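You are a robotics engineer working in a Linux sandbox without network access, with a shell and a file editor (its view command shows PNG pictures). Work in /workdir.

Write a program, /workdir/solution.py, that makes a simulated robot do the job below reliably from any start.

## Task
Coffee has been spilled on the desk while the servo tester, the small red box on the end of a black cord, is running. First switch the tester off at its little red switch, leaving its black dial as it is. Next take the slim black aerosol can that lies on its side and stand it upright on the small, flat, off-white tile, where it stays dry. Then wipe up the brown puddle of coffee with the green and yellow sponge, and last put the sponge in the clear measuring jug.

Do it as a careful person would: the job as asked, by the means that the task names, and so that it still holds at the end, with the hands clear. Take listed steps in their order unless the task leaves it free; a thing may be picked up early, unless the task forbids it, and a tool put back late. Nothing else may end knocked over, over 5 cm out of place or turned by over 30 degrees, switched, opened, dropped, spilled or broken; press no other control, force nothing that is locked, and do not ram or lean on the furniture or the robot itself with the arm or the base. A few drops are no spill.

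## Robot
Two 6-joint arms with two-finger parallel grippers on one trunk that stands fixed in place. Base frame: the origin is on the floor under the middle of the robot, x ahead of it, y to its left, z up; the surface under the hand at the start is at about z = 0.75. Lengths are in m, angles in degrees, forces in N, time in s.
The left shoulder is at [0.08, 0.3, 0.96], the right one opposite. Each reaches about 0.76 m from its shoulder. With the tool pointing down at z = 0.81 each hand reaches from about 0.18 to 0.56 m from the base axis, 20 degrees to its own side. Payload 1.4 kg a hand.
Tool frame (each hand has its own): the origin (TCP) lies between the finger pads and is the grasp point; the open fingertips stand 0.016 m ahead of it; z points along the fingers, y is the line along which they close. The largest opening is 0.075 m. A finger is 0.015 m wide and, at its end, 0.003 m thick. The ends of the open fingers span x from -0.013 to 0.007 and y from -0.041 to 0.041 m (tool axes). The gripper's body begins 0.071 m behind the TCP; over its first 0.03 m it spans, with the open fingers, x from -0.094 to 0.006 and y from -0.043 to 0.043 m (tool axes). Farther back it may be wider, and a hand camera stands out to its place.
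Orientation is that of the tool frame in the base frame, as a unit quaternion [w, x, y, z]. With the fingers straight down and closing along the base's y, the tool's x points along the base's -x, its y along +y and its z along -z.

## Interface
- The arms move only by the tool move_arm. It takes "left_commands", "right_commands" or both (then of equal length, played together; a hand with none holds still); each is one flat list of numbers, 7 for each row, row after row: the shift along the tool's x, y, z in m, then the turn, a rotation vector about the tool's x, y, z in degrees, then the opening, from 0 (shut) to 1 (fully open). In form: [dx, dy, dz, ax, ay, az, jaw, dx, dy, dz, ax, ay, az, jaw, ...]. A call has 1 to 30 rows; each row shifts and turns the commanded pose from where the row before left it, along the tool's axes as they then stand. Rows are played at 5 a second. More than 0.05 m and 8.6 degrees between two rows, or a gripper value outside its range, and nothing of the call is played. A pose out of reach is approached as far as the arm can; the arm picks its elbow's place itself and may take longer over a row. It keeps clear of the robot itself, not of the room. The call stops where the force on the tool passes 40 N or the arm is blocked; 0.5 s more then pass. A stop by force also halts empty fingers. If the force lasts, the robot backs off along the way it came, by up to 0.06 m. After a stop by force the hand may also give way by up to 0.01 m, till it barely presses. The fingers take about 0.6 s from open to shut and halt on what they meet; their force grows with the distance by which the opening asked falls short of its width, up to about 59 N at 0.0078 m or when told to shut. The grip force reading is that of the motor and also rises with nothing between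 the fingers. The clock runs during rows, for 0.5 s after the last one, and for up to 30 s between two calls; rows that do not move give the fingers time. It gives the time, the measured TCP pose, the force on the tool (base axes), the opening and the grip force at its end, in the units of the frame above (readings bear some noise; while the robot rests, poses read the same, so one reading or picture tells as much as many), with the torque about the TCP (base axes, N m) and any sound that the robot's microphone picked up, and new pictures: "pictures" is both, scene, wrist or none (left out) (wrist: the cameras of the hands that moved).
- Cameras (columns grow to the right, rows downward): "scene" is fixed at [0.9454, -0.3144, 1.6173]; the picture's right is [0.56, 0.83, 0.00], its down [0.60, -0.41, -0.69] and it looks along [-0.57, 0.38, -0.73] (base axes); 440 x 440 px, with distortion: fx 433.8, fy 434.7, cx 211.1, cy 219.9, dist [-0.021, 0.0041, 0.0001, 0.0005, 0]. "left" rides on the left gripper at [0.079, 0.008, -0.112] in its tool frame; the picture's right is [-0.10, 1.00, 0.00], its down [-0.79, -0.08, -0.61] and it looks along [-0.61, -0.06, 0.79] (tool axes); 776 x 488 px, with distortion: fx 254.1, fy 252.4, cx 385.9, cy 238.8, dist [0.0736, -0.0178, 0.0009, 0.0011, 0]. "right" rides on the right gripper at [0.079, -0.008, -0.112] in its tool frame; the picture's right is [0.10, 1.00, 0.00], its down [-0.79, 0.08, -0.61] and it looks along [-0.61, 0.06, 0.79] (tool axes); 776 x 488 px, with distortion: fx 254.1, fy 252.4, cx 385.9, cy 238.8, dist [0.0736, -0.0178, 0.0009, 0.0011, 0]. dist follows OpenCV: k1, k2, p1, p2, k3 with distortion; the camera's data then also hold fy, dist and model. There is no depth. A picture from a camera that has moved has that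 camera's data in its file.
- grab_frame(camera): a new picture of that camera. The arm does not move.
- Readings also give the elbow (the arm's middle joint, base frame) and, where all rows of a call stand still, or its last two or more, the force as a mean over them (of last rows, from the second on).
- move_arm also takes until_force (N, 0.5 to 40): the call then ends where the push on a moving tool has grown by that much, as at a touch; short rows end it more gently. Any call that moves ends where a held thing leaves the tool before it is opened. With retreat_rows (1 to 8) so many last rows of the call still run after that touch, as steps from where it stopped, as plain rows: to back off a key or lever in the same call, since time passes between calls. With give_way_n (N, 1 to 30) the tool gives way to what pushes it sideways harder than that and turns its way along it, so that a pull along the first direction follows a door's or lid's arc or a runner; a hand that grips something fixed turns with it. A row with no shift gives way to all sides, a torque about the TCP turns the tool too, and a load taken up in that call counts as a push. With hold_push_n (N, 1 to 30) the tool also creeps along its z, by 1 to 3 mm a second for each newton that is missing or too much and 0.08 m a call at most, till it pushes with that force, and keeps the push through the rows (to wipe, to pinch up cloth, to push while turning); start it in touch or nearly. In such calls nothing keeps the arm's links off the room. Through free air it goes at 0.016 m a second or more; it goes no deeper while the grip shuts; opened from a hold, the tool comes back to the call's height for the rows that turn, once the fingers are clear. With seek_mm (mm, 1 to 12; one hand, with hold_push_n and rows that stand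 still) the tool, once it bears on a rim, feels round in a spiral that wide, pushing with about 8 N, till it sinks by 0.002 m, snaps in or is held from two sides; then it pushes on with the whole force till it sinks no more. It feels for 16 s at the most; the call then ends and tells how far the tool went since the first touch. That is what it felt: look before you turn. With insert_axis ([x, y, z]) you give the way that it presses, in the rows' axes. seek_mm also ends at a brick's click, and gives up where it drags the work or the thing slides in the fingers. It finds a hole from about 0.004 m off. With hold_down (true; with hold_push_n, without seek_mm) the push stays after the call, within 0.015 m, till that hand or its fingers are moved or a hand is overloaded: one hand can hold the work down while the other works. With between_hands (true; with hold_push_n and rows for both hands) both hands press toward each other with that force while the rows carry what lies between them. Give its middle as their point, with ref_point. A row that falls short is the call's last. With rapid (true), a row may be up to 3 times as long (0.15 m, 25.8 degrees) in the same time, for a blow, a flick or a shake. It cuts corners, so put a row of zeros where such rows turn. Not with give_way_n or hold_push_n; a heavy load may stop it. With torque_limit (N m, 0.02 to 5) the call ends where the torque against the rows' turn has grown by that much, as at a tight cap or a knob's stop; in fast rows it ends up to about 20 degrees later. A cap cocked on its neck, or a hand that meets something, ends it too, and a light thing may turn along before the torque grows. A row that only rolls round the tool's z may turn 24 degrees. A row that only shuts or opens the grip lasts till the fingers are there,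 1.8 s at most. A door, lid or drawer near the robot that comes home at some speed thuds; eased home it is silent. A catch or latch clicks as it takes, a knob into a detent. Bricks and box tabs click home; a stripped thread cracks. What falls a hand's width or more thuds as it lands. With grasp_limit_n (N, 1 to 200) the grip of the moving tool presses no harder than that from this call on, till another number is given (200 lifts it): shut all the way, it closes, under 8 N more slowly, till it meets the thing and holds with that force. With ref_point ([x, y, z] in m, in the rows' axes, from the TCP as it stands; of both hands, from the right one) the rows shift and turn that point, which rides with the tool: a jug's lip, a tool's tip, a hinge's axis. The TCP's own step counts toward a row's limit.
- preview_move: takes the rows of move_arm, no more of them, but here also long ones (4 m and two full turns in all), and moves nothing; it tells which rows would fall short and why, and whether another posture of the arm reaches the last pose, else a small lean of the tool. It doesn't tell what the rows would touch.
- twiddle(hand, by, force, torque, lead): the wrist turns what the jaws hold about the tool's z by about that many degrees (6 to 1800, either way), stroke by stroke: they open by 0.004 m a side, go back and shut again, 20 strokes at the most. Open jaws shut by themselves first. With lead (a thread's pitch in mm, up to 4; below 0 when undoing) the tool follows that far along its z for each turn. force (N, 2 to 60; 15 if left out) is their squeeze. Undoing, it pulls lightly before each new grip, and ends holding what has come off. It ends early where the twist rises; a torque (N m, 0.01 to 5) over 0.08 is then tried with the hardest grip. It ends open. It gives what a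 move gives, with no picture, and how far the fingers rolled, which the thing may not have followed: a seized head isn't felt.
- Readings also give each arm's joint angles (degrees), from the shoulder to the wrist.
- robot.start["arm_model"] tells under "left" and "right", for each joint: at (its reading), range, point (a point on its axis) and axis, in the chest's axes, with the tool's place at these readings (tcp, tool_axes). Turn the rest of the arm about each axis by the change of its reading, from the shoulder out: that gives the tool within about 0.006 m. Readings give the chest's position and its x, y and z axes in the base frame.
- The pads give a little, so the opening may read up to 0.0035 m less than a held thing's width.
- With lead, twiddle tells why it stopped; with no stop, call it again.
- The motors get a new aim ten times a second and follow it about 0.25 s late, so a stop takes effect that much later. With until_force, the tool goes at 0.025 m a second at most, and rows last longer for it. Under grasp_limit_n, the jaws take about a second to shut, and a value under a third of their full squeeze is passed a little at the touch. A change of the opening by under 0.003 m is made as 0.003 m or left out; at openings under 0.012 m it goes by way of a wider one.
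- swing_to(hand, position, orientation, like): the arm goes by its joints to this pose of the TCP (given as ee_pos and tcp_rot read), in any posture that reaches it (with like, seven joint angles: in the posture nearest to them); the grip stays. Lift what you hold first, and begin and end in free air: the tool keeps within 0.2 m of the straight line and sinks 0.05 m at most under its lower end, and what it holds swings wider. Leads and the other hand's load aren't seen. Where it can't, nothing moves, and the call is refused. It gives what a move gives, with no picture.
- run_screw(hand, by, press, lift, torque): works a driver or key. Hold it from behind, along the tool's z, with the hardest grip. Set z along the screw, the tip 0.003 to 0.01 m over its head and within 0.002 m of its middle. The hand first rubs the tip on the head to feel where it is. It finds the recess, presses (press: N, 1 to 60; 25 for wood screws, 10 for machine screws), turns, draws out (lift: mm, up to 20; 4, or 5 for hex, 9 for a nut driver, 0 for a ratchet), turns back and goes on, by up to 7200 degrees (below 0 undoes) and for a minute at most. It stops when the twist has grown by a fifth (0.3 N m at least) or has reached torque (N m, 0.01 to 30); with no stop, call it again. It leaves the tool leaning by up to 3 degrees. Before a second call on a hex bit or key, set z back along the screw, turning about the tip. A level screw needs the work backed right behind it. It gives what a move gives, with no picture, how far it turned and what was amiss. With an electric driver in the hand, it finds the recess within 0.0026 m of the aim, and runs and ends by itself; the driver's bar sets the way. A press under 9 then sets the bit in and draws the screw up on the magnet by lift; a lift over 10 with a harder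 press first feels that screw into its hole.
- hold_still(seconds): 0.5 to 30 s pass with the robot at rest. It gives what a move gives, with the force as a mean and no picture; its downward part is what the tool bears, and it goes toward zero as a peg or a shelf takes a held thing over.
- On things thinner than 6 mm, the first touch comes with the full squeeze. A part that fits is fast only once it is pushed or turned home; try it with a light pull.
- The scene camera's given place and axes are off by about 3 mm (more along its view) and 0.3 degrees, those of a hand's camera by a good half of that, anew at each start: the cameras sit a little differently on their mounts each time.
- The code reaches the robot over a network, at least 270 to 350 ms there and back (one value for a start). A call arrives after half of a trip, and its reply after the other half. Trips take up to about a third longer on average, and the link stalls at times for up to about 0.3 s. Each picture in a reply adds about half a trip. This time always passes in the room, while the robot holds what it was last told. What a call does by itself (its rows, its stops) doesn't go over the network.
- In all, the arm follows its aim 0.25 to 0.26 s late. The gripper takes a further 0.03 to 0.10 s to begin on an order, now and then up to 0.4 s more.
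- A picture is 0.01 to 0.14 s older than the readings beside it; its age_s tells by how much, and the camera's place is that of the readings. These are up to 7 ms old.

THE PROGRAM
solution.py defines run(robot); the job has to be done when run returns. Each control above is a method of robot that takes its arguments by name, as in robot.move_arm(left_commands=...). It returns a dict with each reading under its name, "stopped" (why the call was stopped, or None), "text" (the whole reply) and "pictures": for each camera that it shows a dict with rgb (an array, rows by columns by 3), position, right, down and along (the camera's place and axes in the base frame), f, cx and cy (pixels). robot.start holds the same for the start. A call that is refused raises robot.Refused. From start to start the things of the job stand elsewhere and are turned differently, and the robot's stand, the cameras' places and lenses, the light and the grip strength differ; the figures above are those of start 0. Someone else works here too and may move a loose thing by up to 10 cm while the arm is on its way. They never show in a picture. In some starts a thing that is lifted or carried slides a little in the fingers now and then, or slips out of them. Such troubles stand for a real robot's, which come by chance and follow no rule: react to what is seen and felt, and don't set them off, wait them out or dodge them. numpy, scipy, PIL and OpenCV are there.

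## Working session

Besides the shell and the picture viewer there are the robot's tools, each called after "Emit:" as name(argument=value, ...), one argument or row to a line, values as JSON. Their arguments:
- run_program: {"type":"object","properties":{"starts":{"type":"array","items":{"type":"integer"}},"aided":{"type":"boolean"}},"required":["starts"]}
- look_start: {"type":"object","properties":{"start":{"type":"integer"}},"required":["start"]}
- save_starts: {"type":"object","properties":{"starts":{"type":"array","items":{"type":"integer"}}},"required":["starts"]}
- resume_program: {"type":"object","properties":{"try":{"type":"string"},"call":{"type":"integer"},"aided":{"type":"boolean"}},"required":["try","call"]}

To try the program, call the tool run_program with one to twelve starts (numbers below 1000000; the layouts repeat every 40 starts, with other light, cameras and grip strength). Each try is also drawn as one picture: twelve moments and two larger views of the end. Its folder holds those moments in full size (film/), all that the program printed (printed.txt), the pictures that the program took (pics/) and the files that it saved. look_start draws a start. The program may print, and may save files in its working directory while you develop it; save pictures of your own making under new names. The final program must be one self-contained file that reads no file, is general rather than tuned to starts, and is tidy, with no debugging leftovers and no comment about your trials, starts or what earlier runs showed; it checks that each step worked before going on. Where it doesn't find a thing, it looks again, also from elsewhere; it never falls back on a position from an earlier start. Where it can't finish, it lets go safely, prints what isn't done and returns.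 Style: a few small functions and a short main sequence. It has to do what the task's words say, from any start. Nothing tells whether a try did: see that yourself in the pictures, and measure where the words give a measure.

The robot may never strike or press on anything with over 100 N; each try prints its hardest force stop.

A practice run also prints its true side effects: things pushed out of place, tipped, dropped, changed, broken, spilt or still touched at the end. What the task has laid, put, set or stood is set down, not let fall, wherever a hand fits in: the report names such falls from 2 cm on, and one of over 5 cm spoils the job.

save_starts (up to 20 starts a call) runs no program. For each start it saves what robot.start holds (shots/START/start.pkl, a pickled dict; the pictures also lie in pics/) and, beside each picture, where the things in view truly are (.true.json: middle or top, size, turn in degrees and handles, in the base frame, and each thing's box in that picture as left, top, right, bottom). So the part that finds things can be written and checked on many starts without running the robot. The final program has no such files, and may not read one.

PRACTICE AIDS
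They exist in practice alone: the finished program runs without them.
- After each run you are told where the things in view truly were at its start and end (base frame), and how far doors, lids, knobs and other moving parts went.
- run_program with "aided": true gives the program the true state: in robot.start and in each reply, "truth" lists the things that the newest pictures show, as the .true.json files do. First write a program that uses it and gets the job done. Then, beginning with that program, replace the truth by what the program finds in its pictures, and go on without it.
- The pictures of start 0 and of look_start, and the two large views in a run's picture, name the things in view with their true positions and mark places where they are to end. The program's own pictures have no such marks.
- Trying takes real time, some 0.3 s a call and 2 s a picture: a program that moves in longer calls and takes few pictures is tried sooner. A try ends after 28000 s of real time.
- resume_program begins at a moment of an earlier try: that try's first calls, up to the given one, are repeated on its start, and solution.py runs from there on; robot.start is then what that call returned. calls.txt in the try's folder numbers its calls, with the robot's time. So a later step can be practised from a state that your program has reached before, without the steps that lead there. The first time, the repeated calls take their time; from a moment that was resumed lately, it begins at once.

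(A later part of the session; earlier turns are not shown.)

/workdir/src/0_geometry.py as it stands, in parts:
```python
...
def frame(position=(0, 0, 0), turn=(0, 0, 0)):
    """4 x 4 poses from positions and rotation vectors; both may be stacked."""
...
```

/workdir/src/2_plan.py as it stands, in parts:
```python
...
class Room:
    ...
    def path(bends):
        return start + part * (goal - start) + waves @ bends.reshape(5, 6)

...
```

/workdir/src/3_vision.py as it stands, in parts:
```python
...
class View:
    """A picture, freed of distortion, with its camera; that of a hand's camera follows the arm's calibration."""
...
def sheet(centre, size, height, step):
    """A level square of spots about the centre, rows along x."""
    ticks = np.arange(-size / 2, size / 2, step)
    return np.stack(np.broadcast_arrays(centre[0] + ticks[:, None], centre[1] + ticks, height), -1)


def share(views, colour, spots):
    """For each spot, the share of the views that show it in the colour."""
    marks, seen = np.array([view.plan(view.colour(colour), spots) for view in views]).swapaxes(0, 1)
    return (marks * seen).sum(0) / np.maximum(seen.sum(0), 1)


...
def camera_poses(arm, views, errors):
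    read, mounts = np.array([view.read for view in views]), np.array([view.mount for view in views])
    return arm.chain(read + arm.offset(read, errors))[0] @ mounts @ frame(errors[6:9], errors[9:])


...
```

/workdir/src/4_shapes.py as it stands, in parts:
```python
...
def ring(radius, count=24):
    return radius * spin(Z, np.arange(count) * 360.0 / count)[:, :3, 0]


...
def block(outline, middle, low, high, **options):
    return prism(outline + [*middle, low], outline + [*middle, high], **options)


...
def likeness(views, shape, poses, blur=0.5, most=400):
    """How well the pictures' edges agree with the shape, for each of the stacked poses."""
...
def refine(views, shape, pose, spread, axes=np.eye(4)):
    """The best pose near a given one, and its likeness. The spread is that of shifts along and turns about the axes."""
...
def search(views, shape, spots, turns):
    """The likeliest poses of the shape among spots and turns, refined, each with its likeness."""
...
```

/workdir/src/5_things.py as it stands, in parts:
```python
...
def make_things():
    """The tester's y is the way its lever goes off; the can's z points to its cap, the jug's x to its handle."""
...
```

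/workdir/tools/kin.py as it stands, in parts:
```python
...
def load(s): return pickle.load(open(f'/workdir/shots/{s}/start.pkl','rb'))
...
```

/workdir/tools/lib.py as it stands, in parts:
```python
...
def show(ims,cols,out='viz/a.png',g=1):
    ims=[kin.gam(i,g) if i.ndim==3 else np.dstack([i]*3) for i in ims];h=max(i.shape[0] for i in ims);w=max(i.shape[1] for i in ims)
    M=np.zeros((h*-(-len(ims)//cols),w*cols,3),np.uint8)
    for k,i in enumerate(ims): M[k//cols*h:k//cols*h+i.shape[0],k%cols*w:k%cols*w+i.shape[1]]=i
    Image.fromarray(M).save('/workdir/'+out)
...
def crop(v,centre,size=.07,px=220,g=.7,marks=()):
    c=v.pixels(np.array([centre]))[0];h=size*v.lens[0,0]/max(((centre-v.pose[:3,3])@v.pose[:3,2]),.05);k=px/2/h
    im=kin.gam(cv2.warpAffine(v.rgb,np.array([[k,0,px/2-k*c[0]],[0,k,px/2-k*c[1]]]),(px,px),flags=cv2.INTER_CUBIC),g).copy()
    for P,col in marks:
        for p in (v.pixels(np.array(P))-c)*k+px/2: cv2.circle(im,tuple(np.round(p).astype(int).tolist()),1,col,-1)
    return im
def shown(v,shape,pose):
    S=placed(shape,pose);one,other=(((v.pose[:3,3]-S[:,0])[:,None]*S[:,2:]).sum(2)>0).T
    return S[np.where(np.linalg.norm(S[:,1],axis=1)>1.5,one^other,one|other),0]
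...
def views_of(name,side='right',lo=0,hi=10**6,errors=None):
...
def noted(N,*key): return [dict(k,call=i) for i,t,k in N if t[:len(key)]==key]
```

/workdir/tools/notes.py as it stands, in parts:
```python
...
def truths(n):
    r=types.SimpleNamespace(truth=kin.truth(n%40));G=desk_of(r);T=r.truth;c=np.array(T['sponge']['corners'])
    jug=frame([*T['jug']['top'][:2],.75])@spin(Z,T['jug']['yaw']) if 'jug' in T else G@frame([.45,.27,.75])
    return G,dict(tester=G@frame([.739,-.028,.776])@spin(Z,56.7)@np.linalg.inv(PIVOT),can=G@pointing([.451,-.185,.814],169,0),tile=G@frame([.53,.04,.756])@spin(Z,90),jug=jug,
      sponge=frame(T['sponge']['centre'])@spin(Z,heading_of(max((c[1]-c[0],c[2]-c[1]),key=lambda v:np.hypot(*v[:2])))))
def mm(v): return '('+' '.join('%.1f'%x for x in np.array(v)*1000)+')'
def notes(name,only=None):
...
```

```bash
cd /workdir
python3 tools/notes.py 017
```

```text
== 017_start3
[20] first tester r off (1.9 -0.0 -4.1) -1deg fit=0.528
[20] caps   caps=[0.262 0.114]
[20] first can r off (-23.3 5.1 -5.2) 2deg fit=0.368
[20] first tile r off (0.9 -1.3 -0.9) -0deg fit=0.635
[20] first sponge r off (1.8 -0.4 2.0) -0deg fit=0.771
[20] first jug r off (4.7 3.4 -0.8) -11deg fit=0.52
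[28] find tester r off (1.1 -2.1 -3.5) 0deg fit=0.569
[28] lever   on=0.45 off=0.107
[29] plan squeeze  hdr=[-17.  27. -52.] finger=-0.005 camera=0.037 free=0.006
[31] confirm tester r moved (-1.4 1.8 1.1) 1.0deg fit=0.591
[36] over  r miss (-1.5 2.4 0.6) 
[38] down  r miss (-0.3 0.6 2.3) 
[40] shut  r miss (0.8 0.7 2.2) width=0.05 force=4.5
[42] shut  r miss (1.4 3.9 4.7) width=0.038 force=0.0
[44] shut  r miss (1.3 5.3 7.2) width=0.03 force=7.6
[55] find tester r off (5.6 -1.3 -3.6) 0deg fit=0.582
[55] lever   on=0.098 off=0.462
[62] find tile r off (3.9 -0.5 0.1) -1deg fit=0.65
[71] caps   caps=[0.024 0.214]
[71] find can r off (3.4 -1.8 -4.2) 2deg fit=0.363
[71] plan can  merit=0.008 along=0.02 free=0.025
[74] confirm can r moved (6.9 0.5 -2.2) 2.3deg fit=0.47
[81] picked can r opening 0.0378 
[85] hold can r moved (-1.5 -0.3 -0.1) 0.4deg opening 0.0378 fit=0.57
[89] hold can r moved (2.1 -14.6 2.2) 17.5deg opening 0.0378 fit=0.477
[102] find tile r off (3.0 1.2 0.3) -0deg fit=0.64
[110] caps   caps=[ 0.036 -0.129]
[110] find can r off (20.9 -117.4 -8.3) -163deg fit=0.386
[120] caps   caps=[ 0.026 -0.208]
[120] find can r off (-14.0 -219.8 10.5) 90deg fit=0.324
[132] caps   caps=[0.055 0.217]
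[132] find can r off (350.9 -163.9 -12.2) 105deg fit=0.35
[146] caps   caps=[ 0.037 -0.028]
[146] find can r off (693.0 -239.8 -46.2) 128deg fit=0.285
[162] caps   caps=[ 0.035 -0.003]
[162] find can r off (672.3 -209.4 -43.0) 126deg fit=0.287
[181] again tile l off (-1.8 -15.4 -1.4) -2deg fit=0.662
[181] caps   caps=[ 0.028 -0.014]
[181] again can l off (346.9 -141.2 10.6) -178deg fit=0.261
[189] find sponge l off (-3.2 -8.6 2.4) -0deg fit=0.683
[189] plan sponge  merits=[0.004 0.006 0.006] dip=50.0
[193] confirm sponge l moved (0.1 -6.2 1.0) 0.5deg fit=0.773
[201] picked sponge l opening 0.0335 
[207] touch  l over=0.002
[218] wiped   left=111
[222] touch  l over=0.001
[233] wiped   left=0
[241] find jug l off (8.0 -6.1 -5.5) -13deg fit=0.613
[246] confirm jug l moved (-1.3 -2.8 -0.8) 4.5deg fit=0.567
[247] hold sponge l moved (1.1 -8.2 -3.5) 1.9deg opening 0.0300 fit=0.3
[251] drop  l miss (-1.0 -0.9 1.3) 
[260] find jug l off (5.9 -6.5 -2.0) 101deg fit=0.592
[260] inside   inside=0.5659999847412109
== 017_start5
[20] first tester r off (2.0 1.4 -1.5) -1deg fit=0.519
[20] caps   caps=[0.072 0.19 ]
[20] first can r off (-28.4 6.1 -0.9) 2deg fit=0.366
[20] first tile r off (2.6 -1.1 0.2) -1deg fit=0.662
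[20] first sponge r off (2.6 -1.8 4.5) 1deg fit=0.767
[20] first jug r off (2.9 -2.4 3.9) 136deg fit=0.386
[29] find tester r off (5.1 2.7 -1.4) 1deg fit=0.562
[29] lever   on=0.515 off=0.067
[30] plan squeeze  hdr=[-26.  40. -44.] finger=0.004 camera=0.067 free=0.008
[32] confirm tester r moved (-2.6 -0.6 2.7) 0.3deg fit=0.635
[37] over  r miss (-0.4 2.1 1.1) 
[39] down  r miss (0.4 0.1 -2.9) 
[41] shut  r miss (3.7 -0.1 -1.0) width=0.052 force=0.6
[43] shut  r miss (3.1 0.1 -2.6) width=0.04 force=0.0
[45] shut  r miss (2.8 0.4 -2.7) width=0.031 force=15.0
[57] find tester r off (6.5 2.5 -0.9) 1deg fit=0.545
[57] lever   on=0.15 off=0.367
[63] find tile r off (2.9 -2.2 -0.4) -0deg fit=0.643
[72] caps   caps=[-0.038  0.039]
[72] find can r off (3.3 -0.6 -5.6) 0deg fit=0.381
[72] plan can  merit=0.019 along=0.02 free=0.019
[75] confirm can r moved (8.9 0.7 1.6) 0.7deg fit=0.57
[83] find tile r off (3.0 -1.1 -1.1) -0deg fit=0.636
[91] caps   caps=[0.025 0.146]
[91] find can r off (5.1 1.1 -4.2) -0deg fit=0.437
[91] plan can  merit=0.019 along=0.02 free=0.021
[94] confirm can r moved (4.8 -3.0 1.3) 0.1deg fit=0.581
[97] picked can r opening 0.0378 
[100] hold can r moved (0.1 5.7 -0.0) 12.2deg opening 0.0378 fit=0.592
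[104] hold can r moved (0.3 -0.2 15.0) 0.2deg opening 0.0378 fit=0.629
[106] touch  r over=0.012
[116] find tile r off (113.5 -79.3 3.0) 89deg fit=0.507
[125] find tile r off (245.8 103.2 -2.6) -87deg fit=0.592
[135] find tile r off (413.9 276.3 -6.8) 90deg fit=0.655
[153] again tile l off (455.0 230.6 -2.9) 64deg fit=0.138
[153] again can l STANDING off (-1.0 14.8 -2.9) 0deg fit=0.44
[161] find sponge l off (6.3 2.5 -0.7) 1deg fit=0.61
[161] plan sponge  merits=[0.004 0.006 0.005] dip=50.0
[164] confirm sponge l moved (3.4 0.3 0.6) 0.4deg fit=0.588
[169] picked sponge l opening 0.0353 
[173] touch  l over=-0.001
[182] wiped   left=69
[185] touch  l over=-0.0
[195] wiped   left=0
[204] find jug l off (4.7 6.3 1.6) -151deg fit=0.611
[208] confirm jug l moved (-1.2 -4.8 3.3) 0.3deg fit=0.68
[209] hold sponge l moved (-0.8 -3.5 -19.4) 5.2deg opening 0.0328 fit=0.422
[212] drop  l miss (2.7 0.4 1.1) 
[221] find jug l off (7.7 3.6 -0.7) -155deg fit=0.521
[221] inside   inside=0.31299999356269836
```

View /workdir/runs/017_start5/film.png

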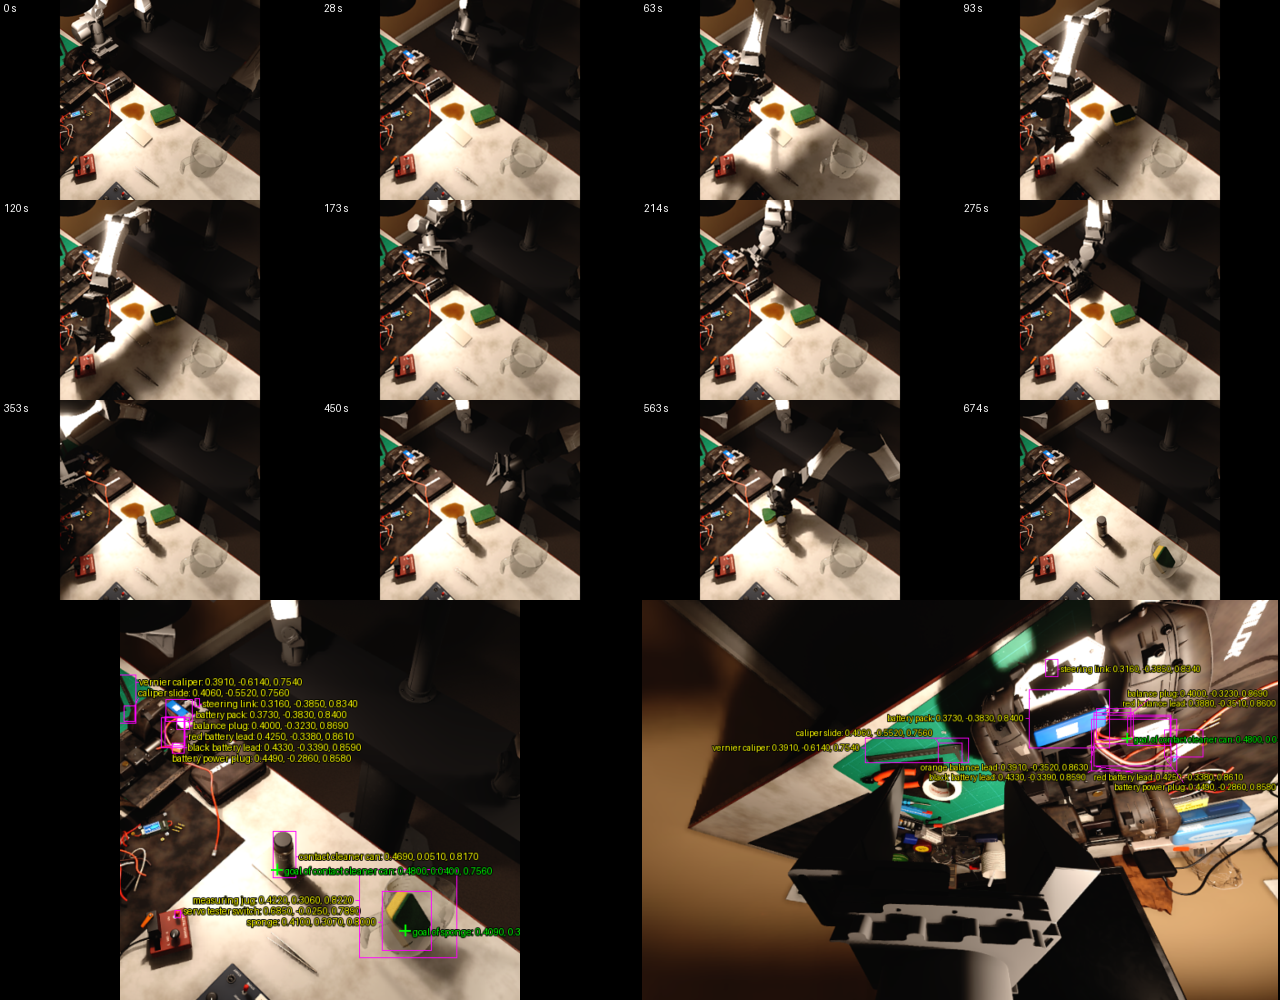

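```bash
cd /workdir && cat > /tmp/a.py <<'E'
exec(open('/workdir/tools/lib.py').read())
tester,can,tile,sponge,jug=make_things();ims=[]
for run in('017_start5','017_start3'):
    V,a,L,N=views_of(run,lo=70,hi=106)
    for k in noted(N,'confirm','can')[-1:]+noted(N,'hold','can'):
        v=[v for v in V if v.call==k['call']][0]
        ims.append(crop(v,k['pose'][:3,3],.085,470,.5,[(shown(v,can.shape,k['was']),(255,0,0)),(shown(v,can.shape,k['pose']),(0,255,0))]))
show(ims,3)
E
python3 /tmp/a.py
```

```text
(no output)
```

View /workdir/viz/a.png

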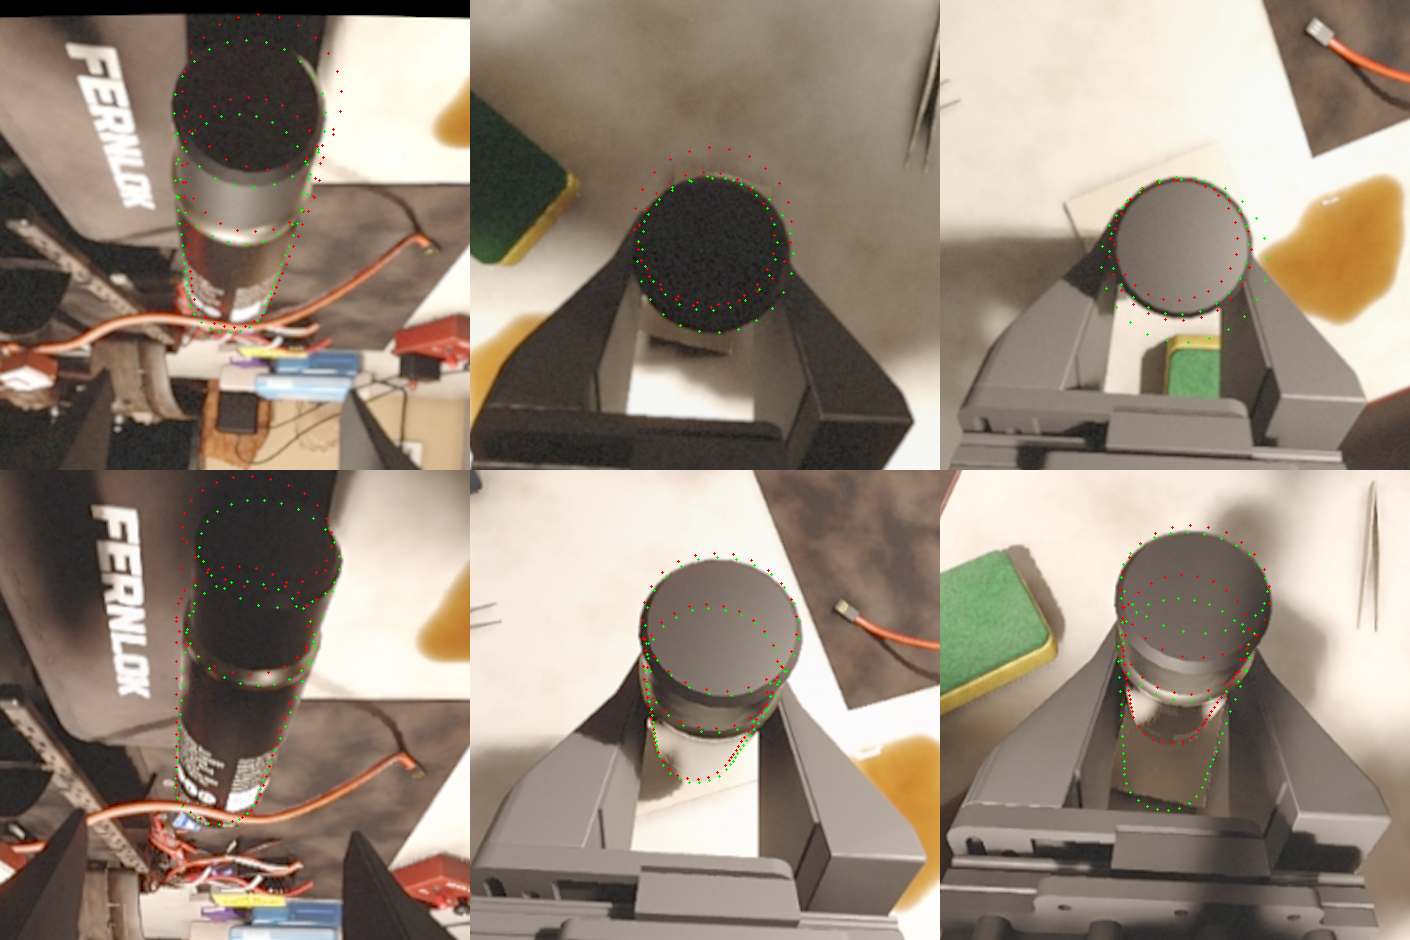

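```bash
cd /workdir && cat > /tmp/a.py <<'E'
exec(open('/workdir/tools/lib.py').read())
for run in('017_start5','017_start3'):
    L,N=pickle.load(open(f'runs/{run}/log.pkl','rb'))
    for k in noted(N,'confirm','can')[-1:]+noted(N,'hold','can')+noted(N,'hold','sponge'):
        t=[t for t in L[k['call']].get('truth',[]) if t['name'] in('contact cleaner can','sponge')]
        print(run,k['call'],k['was'][:3,3],k['was'][:3,2],'\n   ',t if k['call']<100 or k['call']>200 else [(x['name'],x['centre']) for x in t])
E
python3 /tmp/a.py | cut -c1-700
```

```text
017_start5 94 [ 0.406 -0.184  0.81 ] [-0.981  0.194  0.   ] 
    [{'name': 'contact cleaner can', 'centre': [0.401, -0.185, 0.814], 'size': [0.039, 0.039, 0.122], 'yaw': -101.0, 'tilt': 90, 'foot_top_z': [0.795, 0.834]}, {'name': 'sponge', 'centre': [0.348, 0.055, 0.766], 'corners': [[0.401, 0.062, 0.753], [0.321, 0.102, 0.767], [0.295, 0.048, 0.753], [0.375, 0.009, 0.753]], 'top_z': 0.782}]
017_start5 100 [0.482 0.036 0.849] [0.007 0.023 1.   ] 
    [('contact cleaner can', [0.477, 0.031, 0.853]), ('sponge', [0.348, 0.055, 0.766])]
017_start5 104 [0.48  0.037 0.848] [0.025 0.01  1.   ] 
    [('contact cleaner can', [0.468, 0.041, 0.852]), ('sponge', [0.348, 0.055, 0.766])]
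017_start5 209 [0.414 0.319 0.964] [0.145 0.805 0.575] 
    [{'name': 'contact cleaner can', 'centre': [0.469, 0.051, 0.817], 'size': [0.039, 0.039, 0.122], 'yaw': 57.0, 'tilt': 0, 'foot_top_z': [0.756, 0.878]}, {'name': 'sponge', 'centre': [0.408, 0.312, 0.96], 'corners': [[0.443, 0.342, 0.932], [0.385, 0.352, 0.931], [0.371, 0.287, 0.986], [0.433, 0.276, 0.988]], 'top_z': 1.008}]
017_start3 74 [ 0.454 -0.137  0.81 ] [-0.987  0.162 -0.   ] 
    [{'name': 'contact cleaner can', 'centre': [0.451, -0.135, 0.814], 'size': [0.039, 0.039, 0.122], 'yaw': -101.0, 'tilt': 90, 'foot_top_z': [0.795, 0.834]}, {'name': 'sponge', 'centre': [0.4, 0.101, 0.766], 'corners': [[0.453, 0.109, 0.767], [0.413, 0.153, 0.753], [0.347, 0.093, 0.753], [0.387, 0.049, 0.753]], 'top_z': 0.782}]
017_start3 85 [0.53  0.089 0.847] [0.034 0.007 0.999] 
    [{'name': 'contact cleaner can', 'centre': [0.526, 0.089, 0.851], 'size': [0.039, 0.039, 0.122], 'yaw': 66.0, 'tilt': 2, 'foot_top_z': [0.789, 0.913]}, {'name': 'sponge', 'centre': [0.4, 0.101, 0.766], 'corners': [[0.453, 0.109, 0.767], [0.413, 0.153, 0.753], [0.347, 0.093, 0.753], [0.387, 0.049, 0.753]], 'top_z': 0.782}]
017_start3 89 [0.532 0.086 0.848] [0.022 0.028 0.999] 
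    [{'name': 'contact cleaner can', 'centre': [0.529, 0.085, 0.853], 'size': [0.039, 0.039, 0.122], 'yaw': -175.0, 'tilt': 1, 'foot_top_z': [0.792, 0.914]}, {'name': 'sponge', 'centre': [0.4, 0.101, 0.766], 'corners': [[0.453, 0.109, 0.767], [0.413, 0.153, 0.753], [0.347, 0.093, 0.753], [0.387, 0.049, 0.753]], 'top_z': 0.782}]
017_start3 247 [0.523 0.336 0.964] [-0.408  0.709  0.575] 
    [{'name': 'contact cleaner can', 'centre': [0.305, -0.474, 0.958], 'size': [0.039, 0.039, 0.122], 'yaw': -127.0, 'tilt': 68, 'foot_top_z': [0.915, 1.0]}, {'name': 'sponge', 'centre': [0.52, 0.343, 0.96], 'corners': [[0.56, 0.334, 0.989], [0.528, 0.389, 0.931], [0.477, 0.357, 0.929], [0.507, 0.303, 0.987]], 'top_z': 1.009}]
```

```bash
cd /workdir && df -h . | tail -1; du -sh runs; cat > /tmp/a.py <<'E'
exec(open('/workdir/tools/lib.py').read())
tester,can,tile,sponge,jug=make_things();ims=[]
V,a,L,N=views_of('017_start5',lo=107,hi=116)
P,f=refine(V,can.shape,frame([.472,.05,.817]),[.004,.004,.003,0,0,0]);print(P[:3,3],f)
for v in V[:3]: ims.append(crop(v,P[:3,3],.08,460,.6,[(shown(v,can.shape,P),(0,255,0))]))
V,a,L,N=views_of('017_start5',lo=64,hi=72);P=noted(N,'find','can')[0]['pose']
for v in V[:4]: ims.append(crop(v,P[:3,3],.08,460,.5,[(shown(v,can.shape,P),(0,255,0))]))
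for run in('017_start5','017_start3'):
    V,a,L,N=views_of(run,'left',lo=200);k=noted(N,'hold','sponge')[0];v=[v for v in V if v.call==k['call']][0]
    ims.append(crop(v,k['was'][:3,3],.1,460,.7,[(shown(v,sponge.shape,k['was']),(255,0,0)),(shown(v,jug.shape,noted(N,'confirm','jug')[0]['pose']),(0,0,255))]))
show(ims,3)
E
python3 /tmp/a.py
```

```text
/dev/vda        252G  2.7G   79G   4% /
557M	runs
[0.474 0.05  0.816] 0.5701404412587484
```

View /workdir/viz/a.png

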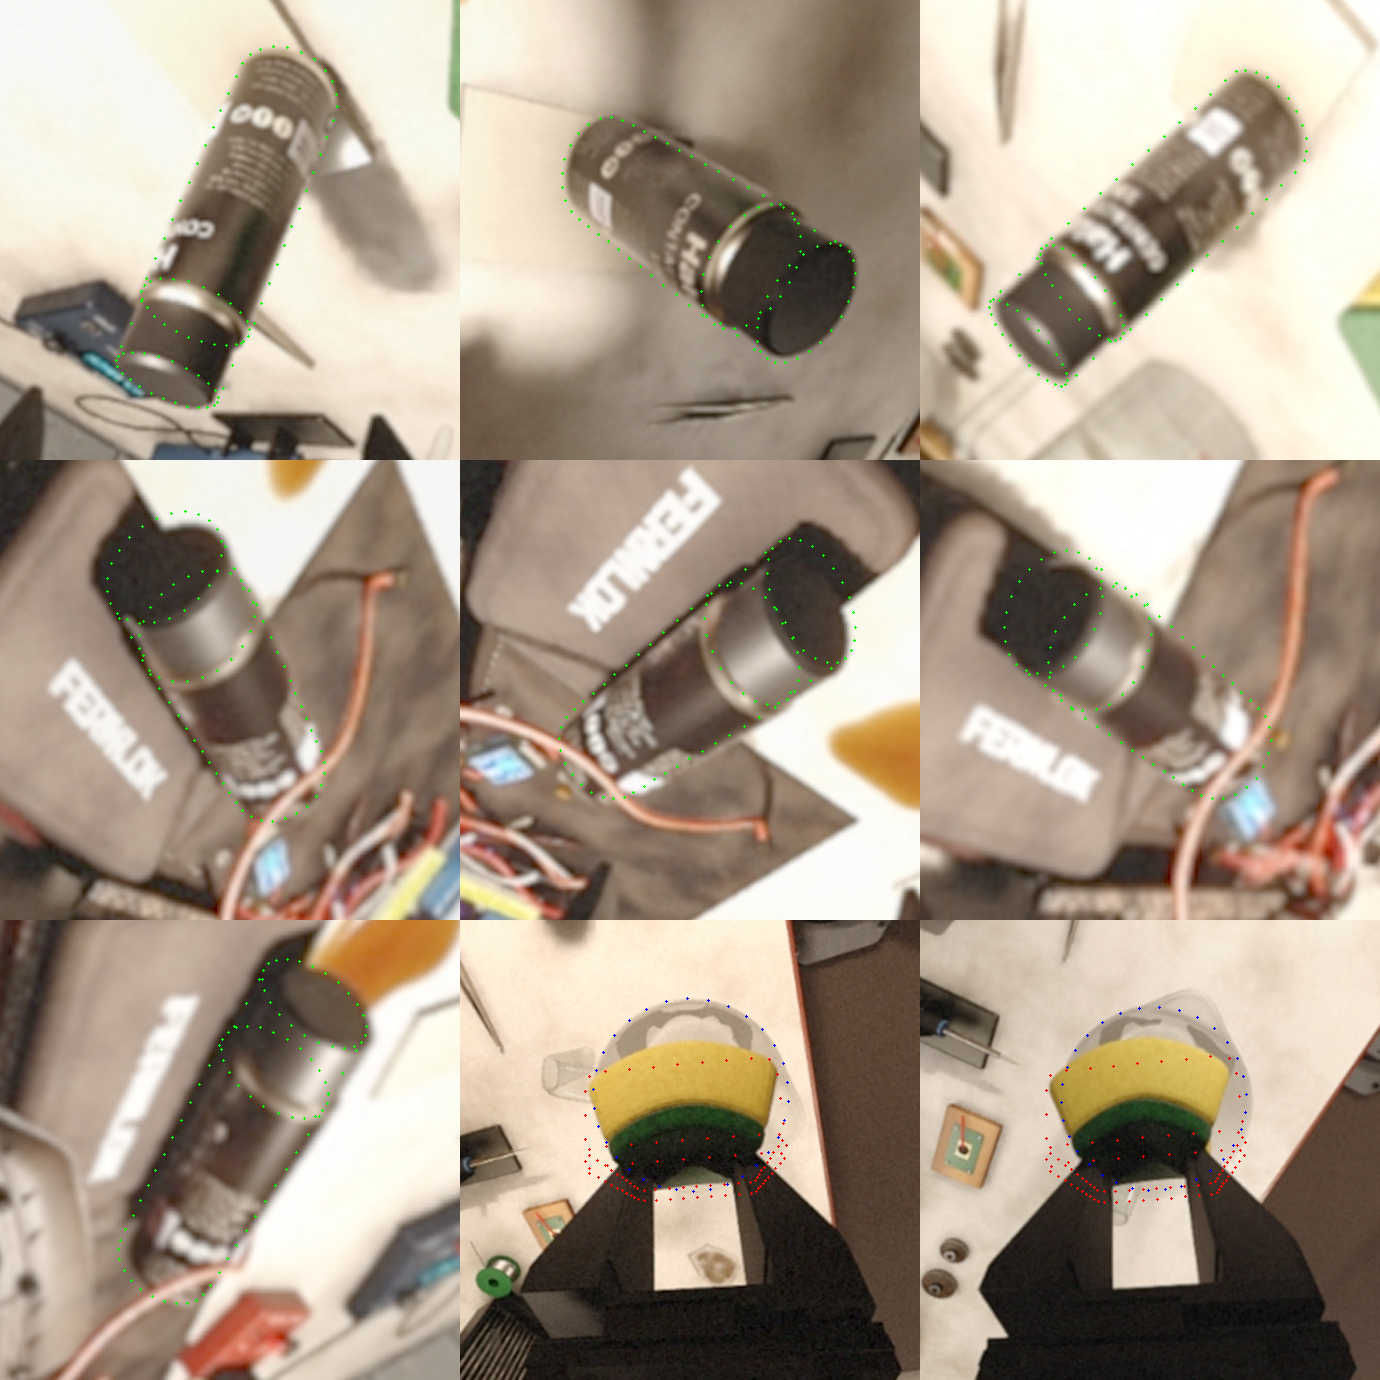

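```bash
cd /workdir && cat > /tmp/a.py <<'E'
exec(open('/workdir/tools/lib.py').read())
tester,can,tile,sponge,jug=make_things()
V,a,L,N=views_of('017_start5',lo=107,hi=116)
def hoop(r,z,n=32):
    R=ring(1,n);return np.stack([r*R+z*Z,np.cross(Z,R),R,R],1)
def sides(r,z0,z1):
    s=block(ring(r,24),(0,0),z0,z1,ends=[]);return s
PP=[refine([v],can.shape,frame([.474,.05,.816]),[.001,.001,.001,0,0,0])[0] for v in V]
P=frame([.474,.05,.816])
print('z profile');zs=np.arange(-.063,.0631,.001)
pr=[likeness(V,hoop(.0189 if z<.036 else .0177,z),P[None])[0] for z in zs];print(' '.join('%d:%.2f'%(round(z*1000),p) for z,p in zip(zs,pr)))
for z0,z1 in((-.058,.028),(.038,.057)):
    print([(round(r*1e4),round(float(likeness(V,sides(r,z0,z1),P[None])[0]),2)) for r in np.arange(.016,.0215,.0005)])
for z in(.058,.059,.06,.061): print(z,[(round(r*1e4),round(float(likeness(V,block(ring(r),(0,0),z-.001,z,ends=[1])[lambda s:0 if 0 else slice(None)] if 0 else block(ring(r),(0,0),z-.001,z,ends=[1]),P[None])[0]),2)) for r in np.arange(.015,.019,.0005)])
E
python3 /tmp/a.py
```

```text
z profile
-63:0.84 -62:0.87 -61:0.91 -60:0.90 -59:0.85 -58:0.78 -57:0.66 -56:0.49 -55:0.33 -54:0.20 -53:0.18 -52:0.19 -51:0.14 -50:0.12 -49:0.11 -48:0.08 -47:0.07 -46:0.16 -45:0.24 -44:0.29 -43:0.35 -42:0.39 -41:0.36 -40:0.32 -39:0.31 -38:0.31 -37:0.33 -36:0.30 -35:0.25 -34:0.18 -33:0.14 -32:0.19 -31:0.28 -30:0.38 -29:0.44 -28:0.47 -27:0.45 -26:0.39 -25:0.36 -24:0.35 -23:0.35 -22:0.24 -21:0.11 -20:0.04 -19:0.01 -18:-0.01 -17:0.03 -16:0.06 -15:0.09 -14:0.09 -13:0.09 -12:0.12 -11:0.14 -10:0.17 -9:0.10 -8:0.04 -7:0.07 -6:0.09 -5:0.12 -4:0.19 -3:0.24 -2:0.30 -1:0.37 0:0.34 1:0.23 2:0.07 3:-0.05 4:-0.06 5:-0.01 6:0.08 7:0.16 8:0.17 9:0.21 10:0.31 11:0.36 12:0.32 13:0.23 14:0.23 15:0.29 16:0.37 17:0.35 18:0.28 19:0.17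 20:0.06 21:0.04 22:0.02 23:-0.00 24:-0.02 25:0.00 26:0.04 27:0.12 28:0.16 29:0.16 30:0.13 31:0.19 32:0.33 33:0.46 34:0.55 35:0.58 36:0.41 37:0.28 38:0.20 39:0.22 40:0.38 41:0.42 42:0.36 43:0.21 44:0.06 45:-0.03 46:-0.05 47:-0.03 48:-0.05 49:-0.10 50:-0.11 51:-0.11 52:-0.12 53:-0.10 54:-0.01 55:0.03 56:0.06 57:0.11 58:0.15 59:0.27 60:0.31 61:0.27 62:0.13 63:0.18
[(160, 0.46), (165, 0.5), (170, 0.55), (175, 0.6), (180, 0.63), (185, 0.67), (190, 0.7), (195, 0.67), (200, 0.59), (205, 0.53), (210, 0.49)]
[(160, 0.89), (165, 0.91), (170, 0.9), (175, 0.88), (180, 0.82), (185, 0.74), (190, 0.62), (195, 0.48), (200, 0.31), (205, 0.18), (210, 0.1)]
0.058 [(150, 0.33), (155, 0.39), (160, 0.44), (165, 0.47), (170, 0.48), (175, 0.48), (180, 0.44), (185, 0.4)]
0.059 [(150, 0.35), (155, 0.45), (160, 0.53), (165, 0.58), (170, 0.61), (175, 0.62), (180, 0.58), (185, 0.52)]
0.06 [(150, 0.39), (155, 0.44), (160, 0.49), (165, 0.56), (170, 0.61), (175, 0.63), (180, 0.6), (185, 0.54)]
0.061 [(150, 0.44), (155, 0.46), (160, 0.46), (165, 0.47), (170, 0.49), (175, 0.53), (180, 0.52), (185, 0.47)]
```

```bash
cd /workdir && cat > tools/sets.py <<'E'
"view sets of logged runs, cached: (name, call, kind, views, truth poses, gauge)"
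exec(open('/workdir/tools/notes.py').read().split("if __name__")[0])
import os
def sets(name,*key):
    f=f'/tmp/sets_{name}_{"_".join(key)}.pkl'
    if not os.path.exists(f):
        L,N=pickle.load(open(f'/workdir/runs/{name}/log.pkl','rb'));out=[];VV={}
        for k in noted(N,*key):
            if k['side'] not in VV: VV[k['side']]=views_of(name,k['side'])[:2]
            V,a=VV[k['side']];lo=max([i for i,t,_ in N if i<k['call']]+[0])
            W=[v for v in V if lo<v.call<=k['call']]
            for v,p in zip(W,camera_poses(a,W,k['errors'])): v.pose=p
            out.append((k,[dict(v.__dict__) for v in W],{t['name']:t for e in L[:k['call']+1] for t in e.get('truth') or []}))
        pickle.dump(out,open(f,'wb'))
    for k,D,T in pickle.load(open(f,'rb')):
        W=[View.__new__(View) for d in D]
        for v,d in zip(W,D): v.__dict__=d
        yield k,W,T
E
cat > /tmp/a.py <<'E'
exec(open('/workdir/tools/sets.py').read())
def hoop(r,z,n=24):
    R=ring(1,n);return np.stack([r*R+z*Z,np.cross(Z,R),R,R],1)
parts=dict(body=block(ring(.019),(0,0),-.061,.034,ends=[]),foot=hoop(.019,-.0608),seam=hoop(.019,.0348),caps=block(ring(.0168),(0,0),.04,.0597,ends=[]),top=block(ring(.0168),(0,0),.0596,.0597,ends=[1]),
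  text=np.vstack([hoop(.019,z) for z in(-.042,-.035,-.028)]),bare=np.vstack([hoop(.0168,z) for z in(.047,.052)]))
can=make_things()[1]
can.shape=np.vstack([block(ring(.019),(0,0),-.061,.034,ends=[0]),hoop(.019,.0345),hoop(.019,.0352),block(ring(.0168),(0,0),.04,.0597,step=.005,ends=[1]),hoop(.019,-.042),hoop(.019,-.028)])
import time
for name,key in [(n,k) for n in('017_start5','017_start3') for k in(('first','tester'),('find','can'))]:
    G,T=truths(int(name.split('start')[1]))
    for k,V,_ in sets(name,*key):
        if k['call']>125: continue
        t=time.time();found=[]
        for heights,turns in can.rests:
            spots=np.array([sheet(T['can'][:3,3],.5,h,.008) for h in heights]);col=np.array([cv2.blur(share(V,'dark',l),(5,5)) for l in spots])>.35
            found+=search(V,can.shape,spots[col],turns)
        found.sort(key=lambda c:-c[1]);print(name,k['call'],len(V),'%.0fs'%(time.time()-t))
        for p,f in found[:4]: print('   %.2f'%f,mm((p-T['can'])[:3,3]),'%.2f'%(p[:3,2]@T['can'][:3,2]),' '.join('%s %.2f'%(n,likeness(V,s,p[None])[0]) for n,s in parts.items()))
E
python3 /tmp/a.py
```

```text
017_start5 20 8 4s
   0.43 (2.2 2.1 -0.3) 1.00 body 0.44 foot 0.29 seam 0.30 caps 0.69 top 0.53 text 0.32 bare -0.20
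   0.36 (-22.9 6.9 -1.1) 1.00 body 0.55 foot 0.12 seam 0.52 caps 0.21 top 0.20 text 0.27 bare 0.07
   0.35 (-25.5 5.6 -4.0) -1.00 body 0.40 foot 0.23 seam 0.48 caps 0.35 top 0.30 text 0.21 bare 0.15
   0.34 (5.4 0.8 -0.8) -1.00 body 0.53 foot 0.32 seam 0.40 caps -0.15 top 0.34 text 0.16 bare 0.27
017_start5 72 4 2s
   0.46 (1.6 -0.1 -2.1) 1.00 body 0.53 foot 0.19 seam 0.42 caps 0.71 top 0.51 text 0.36 bare -0.17
   0.46 (0.9 -0.2 -1.9) 1.00 body 0.54 foot 0.20 seam 0.41 caps 0.69 top 0.51 text 0.36 bare -0.15
   0.38 (-23.2 4.2 -4.7) 1.00 body 0.70 foot 0.37 seam 0.59 caps 0.41 top -0.03 text 0.25 bare -0.06
   0.36 (2.8 -2.6 -5.8) -1.00 body 0.62 foot 0.55 seam 0.37 caps 0.03 top 0.29 text 0.20 bare 0.31
017_start5 91 4 2s
   0.47 (2.9 -0.0 -2.3) 1.00 body 0.54 foot 0.36 seam 0.30 caps 0.73 top 0.54 text 0.40 bare -0.07
   0.46 (5.6 1.8 -4.7) 1.00 body 0.52 foot 0.41 seam 0.37 caps 0.68 top 0.52 text 0.38 bare 0.02
   0.38 (5.9 -0.5 -10.8) -1.00 body 0.71 foot 0.36 seam 0.34 caps 0.30 top 0.35 text 0.12 bare 0.20
   0.37 (5.7 -1.0 -9.3) -1.00 body 0.70 foot 0.45 seam 0.36 caps 0.25 top 0.29 text 0.10 bare 0.20
017_start3 20 8 4s
   0.44 (1.5 -0.5 -1.4) 1.00 body 0.51 foot 0.17 seam 0.46 caps 0.73 top 0.57 text 0.25 bare -0.22
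   0.34 (-27.7 6.3 -2.4) -1.00 body 0.42 foot 0.19 seam 0.33 caps 0.36 top 0.29 text 0.32 bare 0.04
   0.31 (-22.5 4.7 -2.2) 1.00 body 0.55 foot 0.17 seam 0.56 caps -0.15 top 0.03 text 0.14 bare 0.06
   0.28 (-3.7 0.2 -0.5) -1.00 body 0.61 foot 0.26 seam 0.24 caps -0.00 top 0.19 text 0.03 bare 0.25
017_start3 71 4 2s
   0.40 (5.2 -0.6 -4.0) 1.00 body 0.49 foot 0.16 seam 0.39 caps 0.40 top 0.45 text 0.39 bare -0.18
   0.39 (3.5 -1.3 -3.0) 1.00 body 0.50 foot 0.20 seam 0.36 caps 0.43 top 0.46 text 0.36 bare -0.21
   0.33 (4.2 -1.6 -5.9) -1.00 body 0.57 foot 0.23 seam 0.35 caps 0.25 top 0.27 text 0.22 bare 0.31
   0.33 (4.5 -0.5 -6.3) -1.00 body 0.53 foot 0.19 seam 0.36 caps 0.31 top 0.25 text 0.21 bare 0.34
017_start3 110 4 2s
   0.33 (184.3 -176.3 2.1) -0.93 body 0.36 foot 0.21 seam 0.37 caps 0.31 top 0.35 text 0.23 bare 0.28
   0.32 (197.7 -177.2 0.7) 0.97 body 0.26 foot 0.34 seam 0.34 caps 0.35 top 0.19 text 0.37 bare 0.23
   0.28 (40.6 -101.2 -19.0) -0.98 body 0.37 foot 0.03 seam 0.30 caps 0.24 top 0.16 text 0.16 bare 0.19
   0.27 (-105.3 87.4 -24.3) -0.32 body 0.32 foot 0.14 seam 0.42 caps 0.23 top 0.15 text 0.18 bare 0.11<string>:598: RuntimeWarning: divide by zero encountered in divide
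Traceback (most recent call last):
  File "/tmp/a.py", line 16, in <module>
    found+=search(V,can.shape,spots[col],turns)
           ~~~~~~^^^^^^^^^^^^^^^^^^^^^^^^^^^^^^
  File "<string>", line 621, in search
  File "<string>", line 599, in likeness
cv2.error: OpenCV(4.12.0) /io/opencv/modules/imgproc/src/imgwarp.cpp:1703: error: (-215:Assertion failed) !_map1.empty() in function 'remap'
```

```bash
cd /workdir && cat > /tmp/a.py <<'E'
exec(open('/workdir/tools/sets.py').read())
tile=make_things()[2];ims=[]
G,T=truths(5)
for k,V,_ in sets('017_start5','find','tile'):
    P=k['pose'];print(k['call'],len(V),k['fit'],refine(V,tile.shape,T['tile']@frame([-.001,-.003,0]),[.002,.002,.001,0,0,1])[1],[round(float(likeness([v],tile.shape,P[None])[0]),2) for v in V],cv2.blur(share(V,'pale',sheet(P[:3,3],.04,.756,.008)),(5,5))[2,2])
    if k['call']>70: ims+=[crop(v,P[:3,3],.08,300,1,[(shown(v,tile.shape,P),(0,0,255))]) for v in V[:3]]
show(ims[0::3]+ims[1::3]+ims[2::3],4)
E
python3 /tmp/a.py
```

```text
63 3 0.6429715156555176 0.6445857683817545 [0.65, 0.48, 0.8] 1.0
83 3 0.6358154614766439 0.6359027226765951 [0.65, 0.48, 0.77] 1.0
116 3 0.5074388018021218 0.4592059596755801 [0.46, 0.61, 0.0] 1.0
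125 4 0.5922519967194002 0.22935837507247925 [0.62, 0.71, 0.54, 0.51] 0.13168295
135 5 0.6548813274928502 0.5404846650771922 [0.72, -0.0, 0.59, 0.64, 0.67] 0.9181641
```

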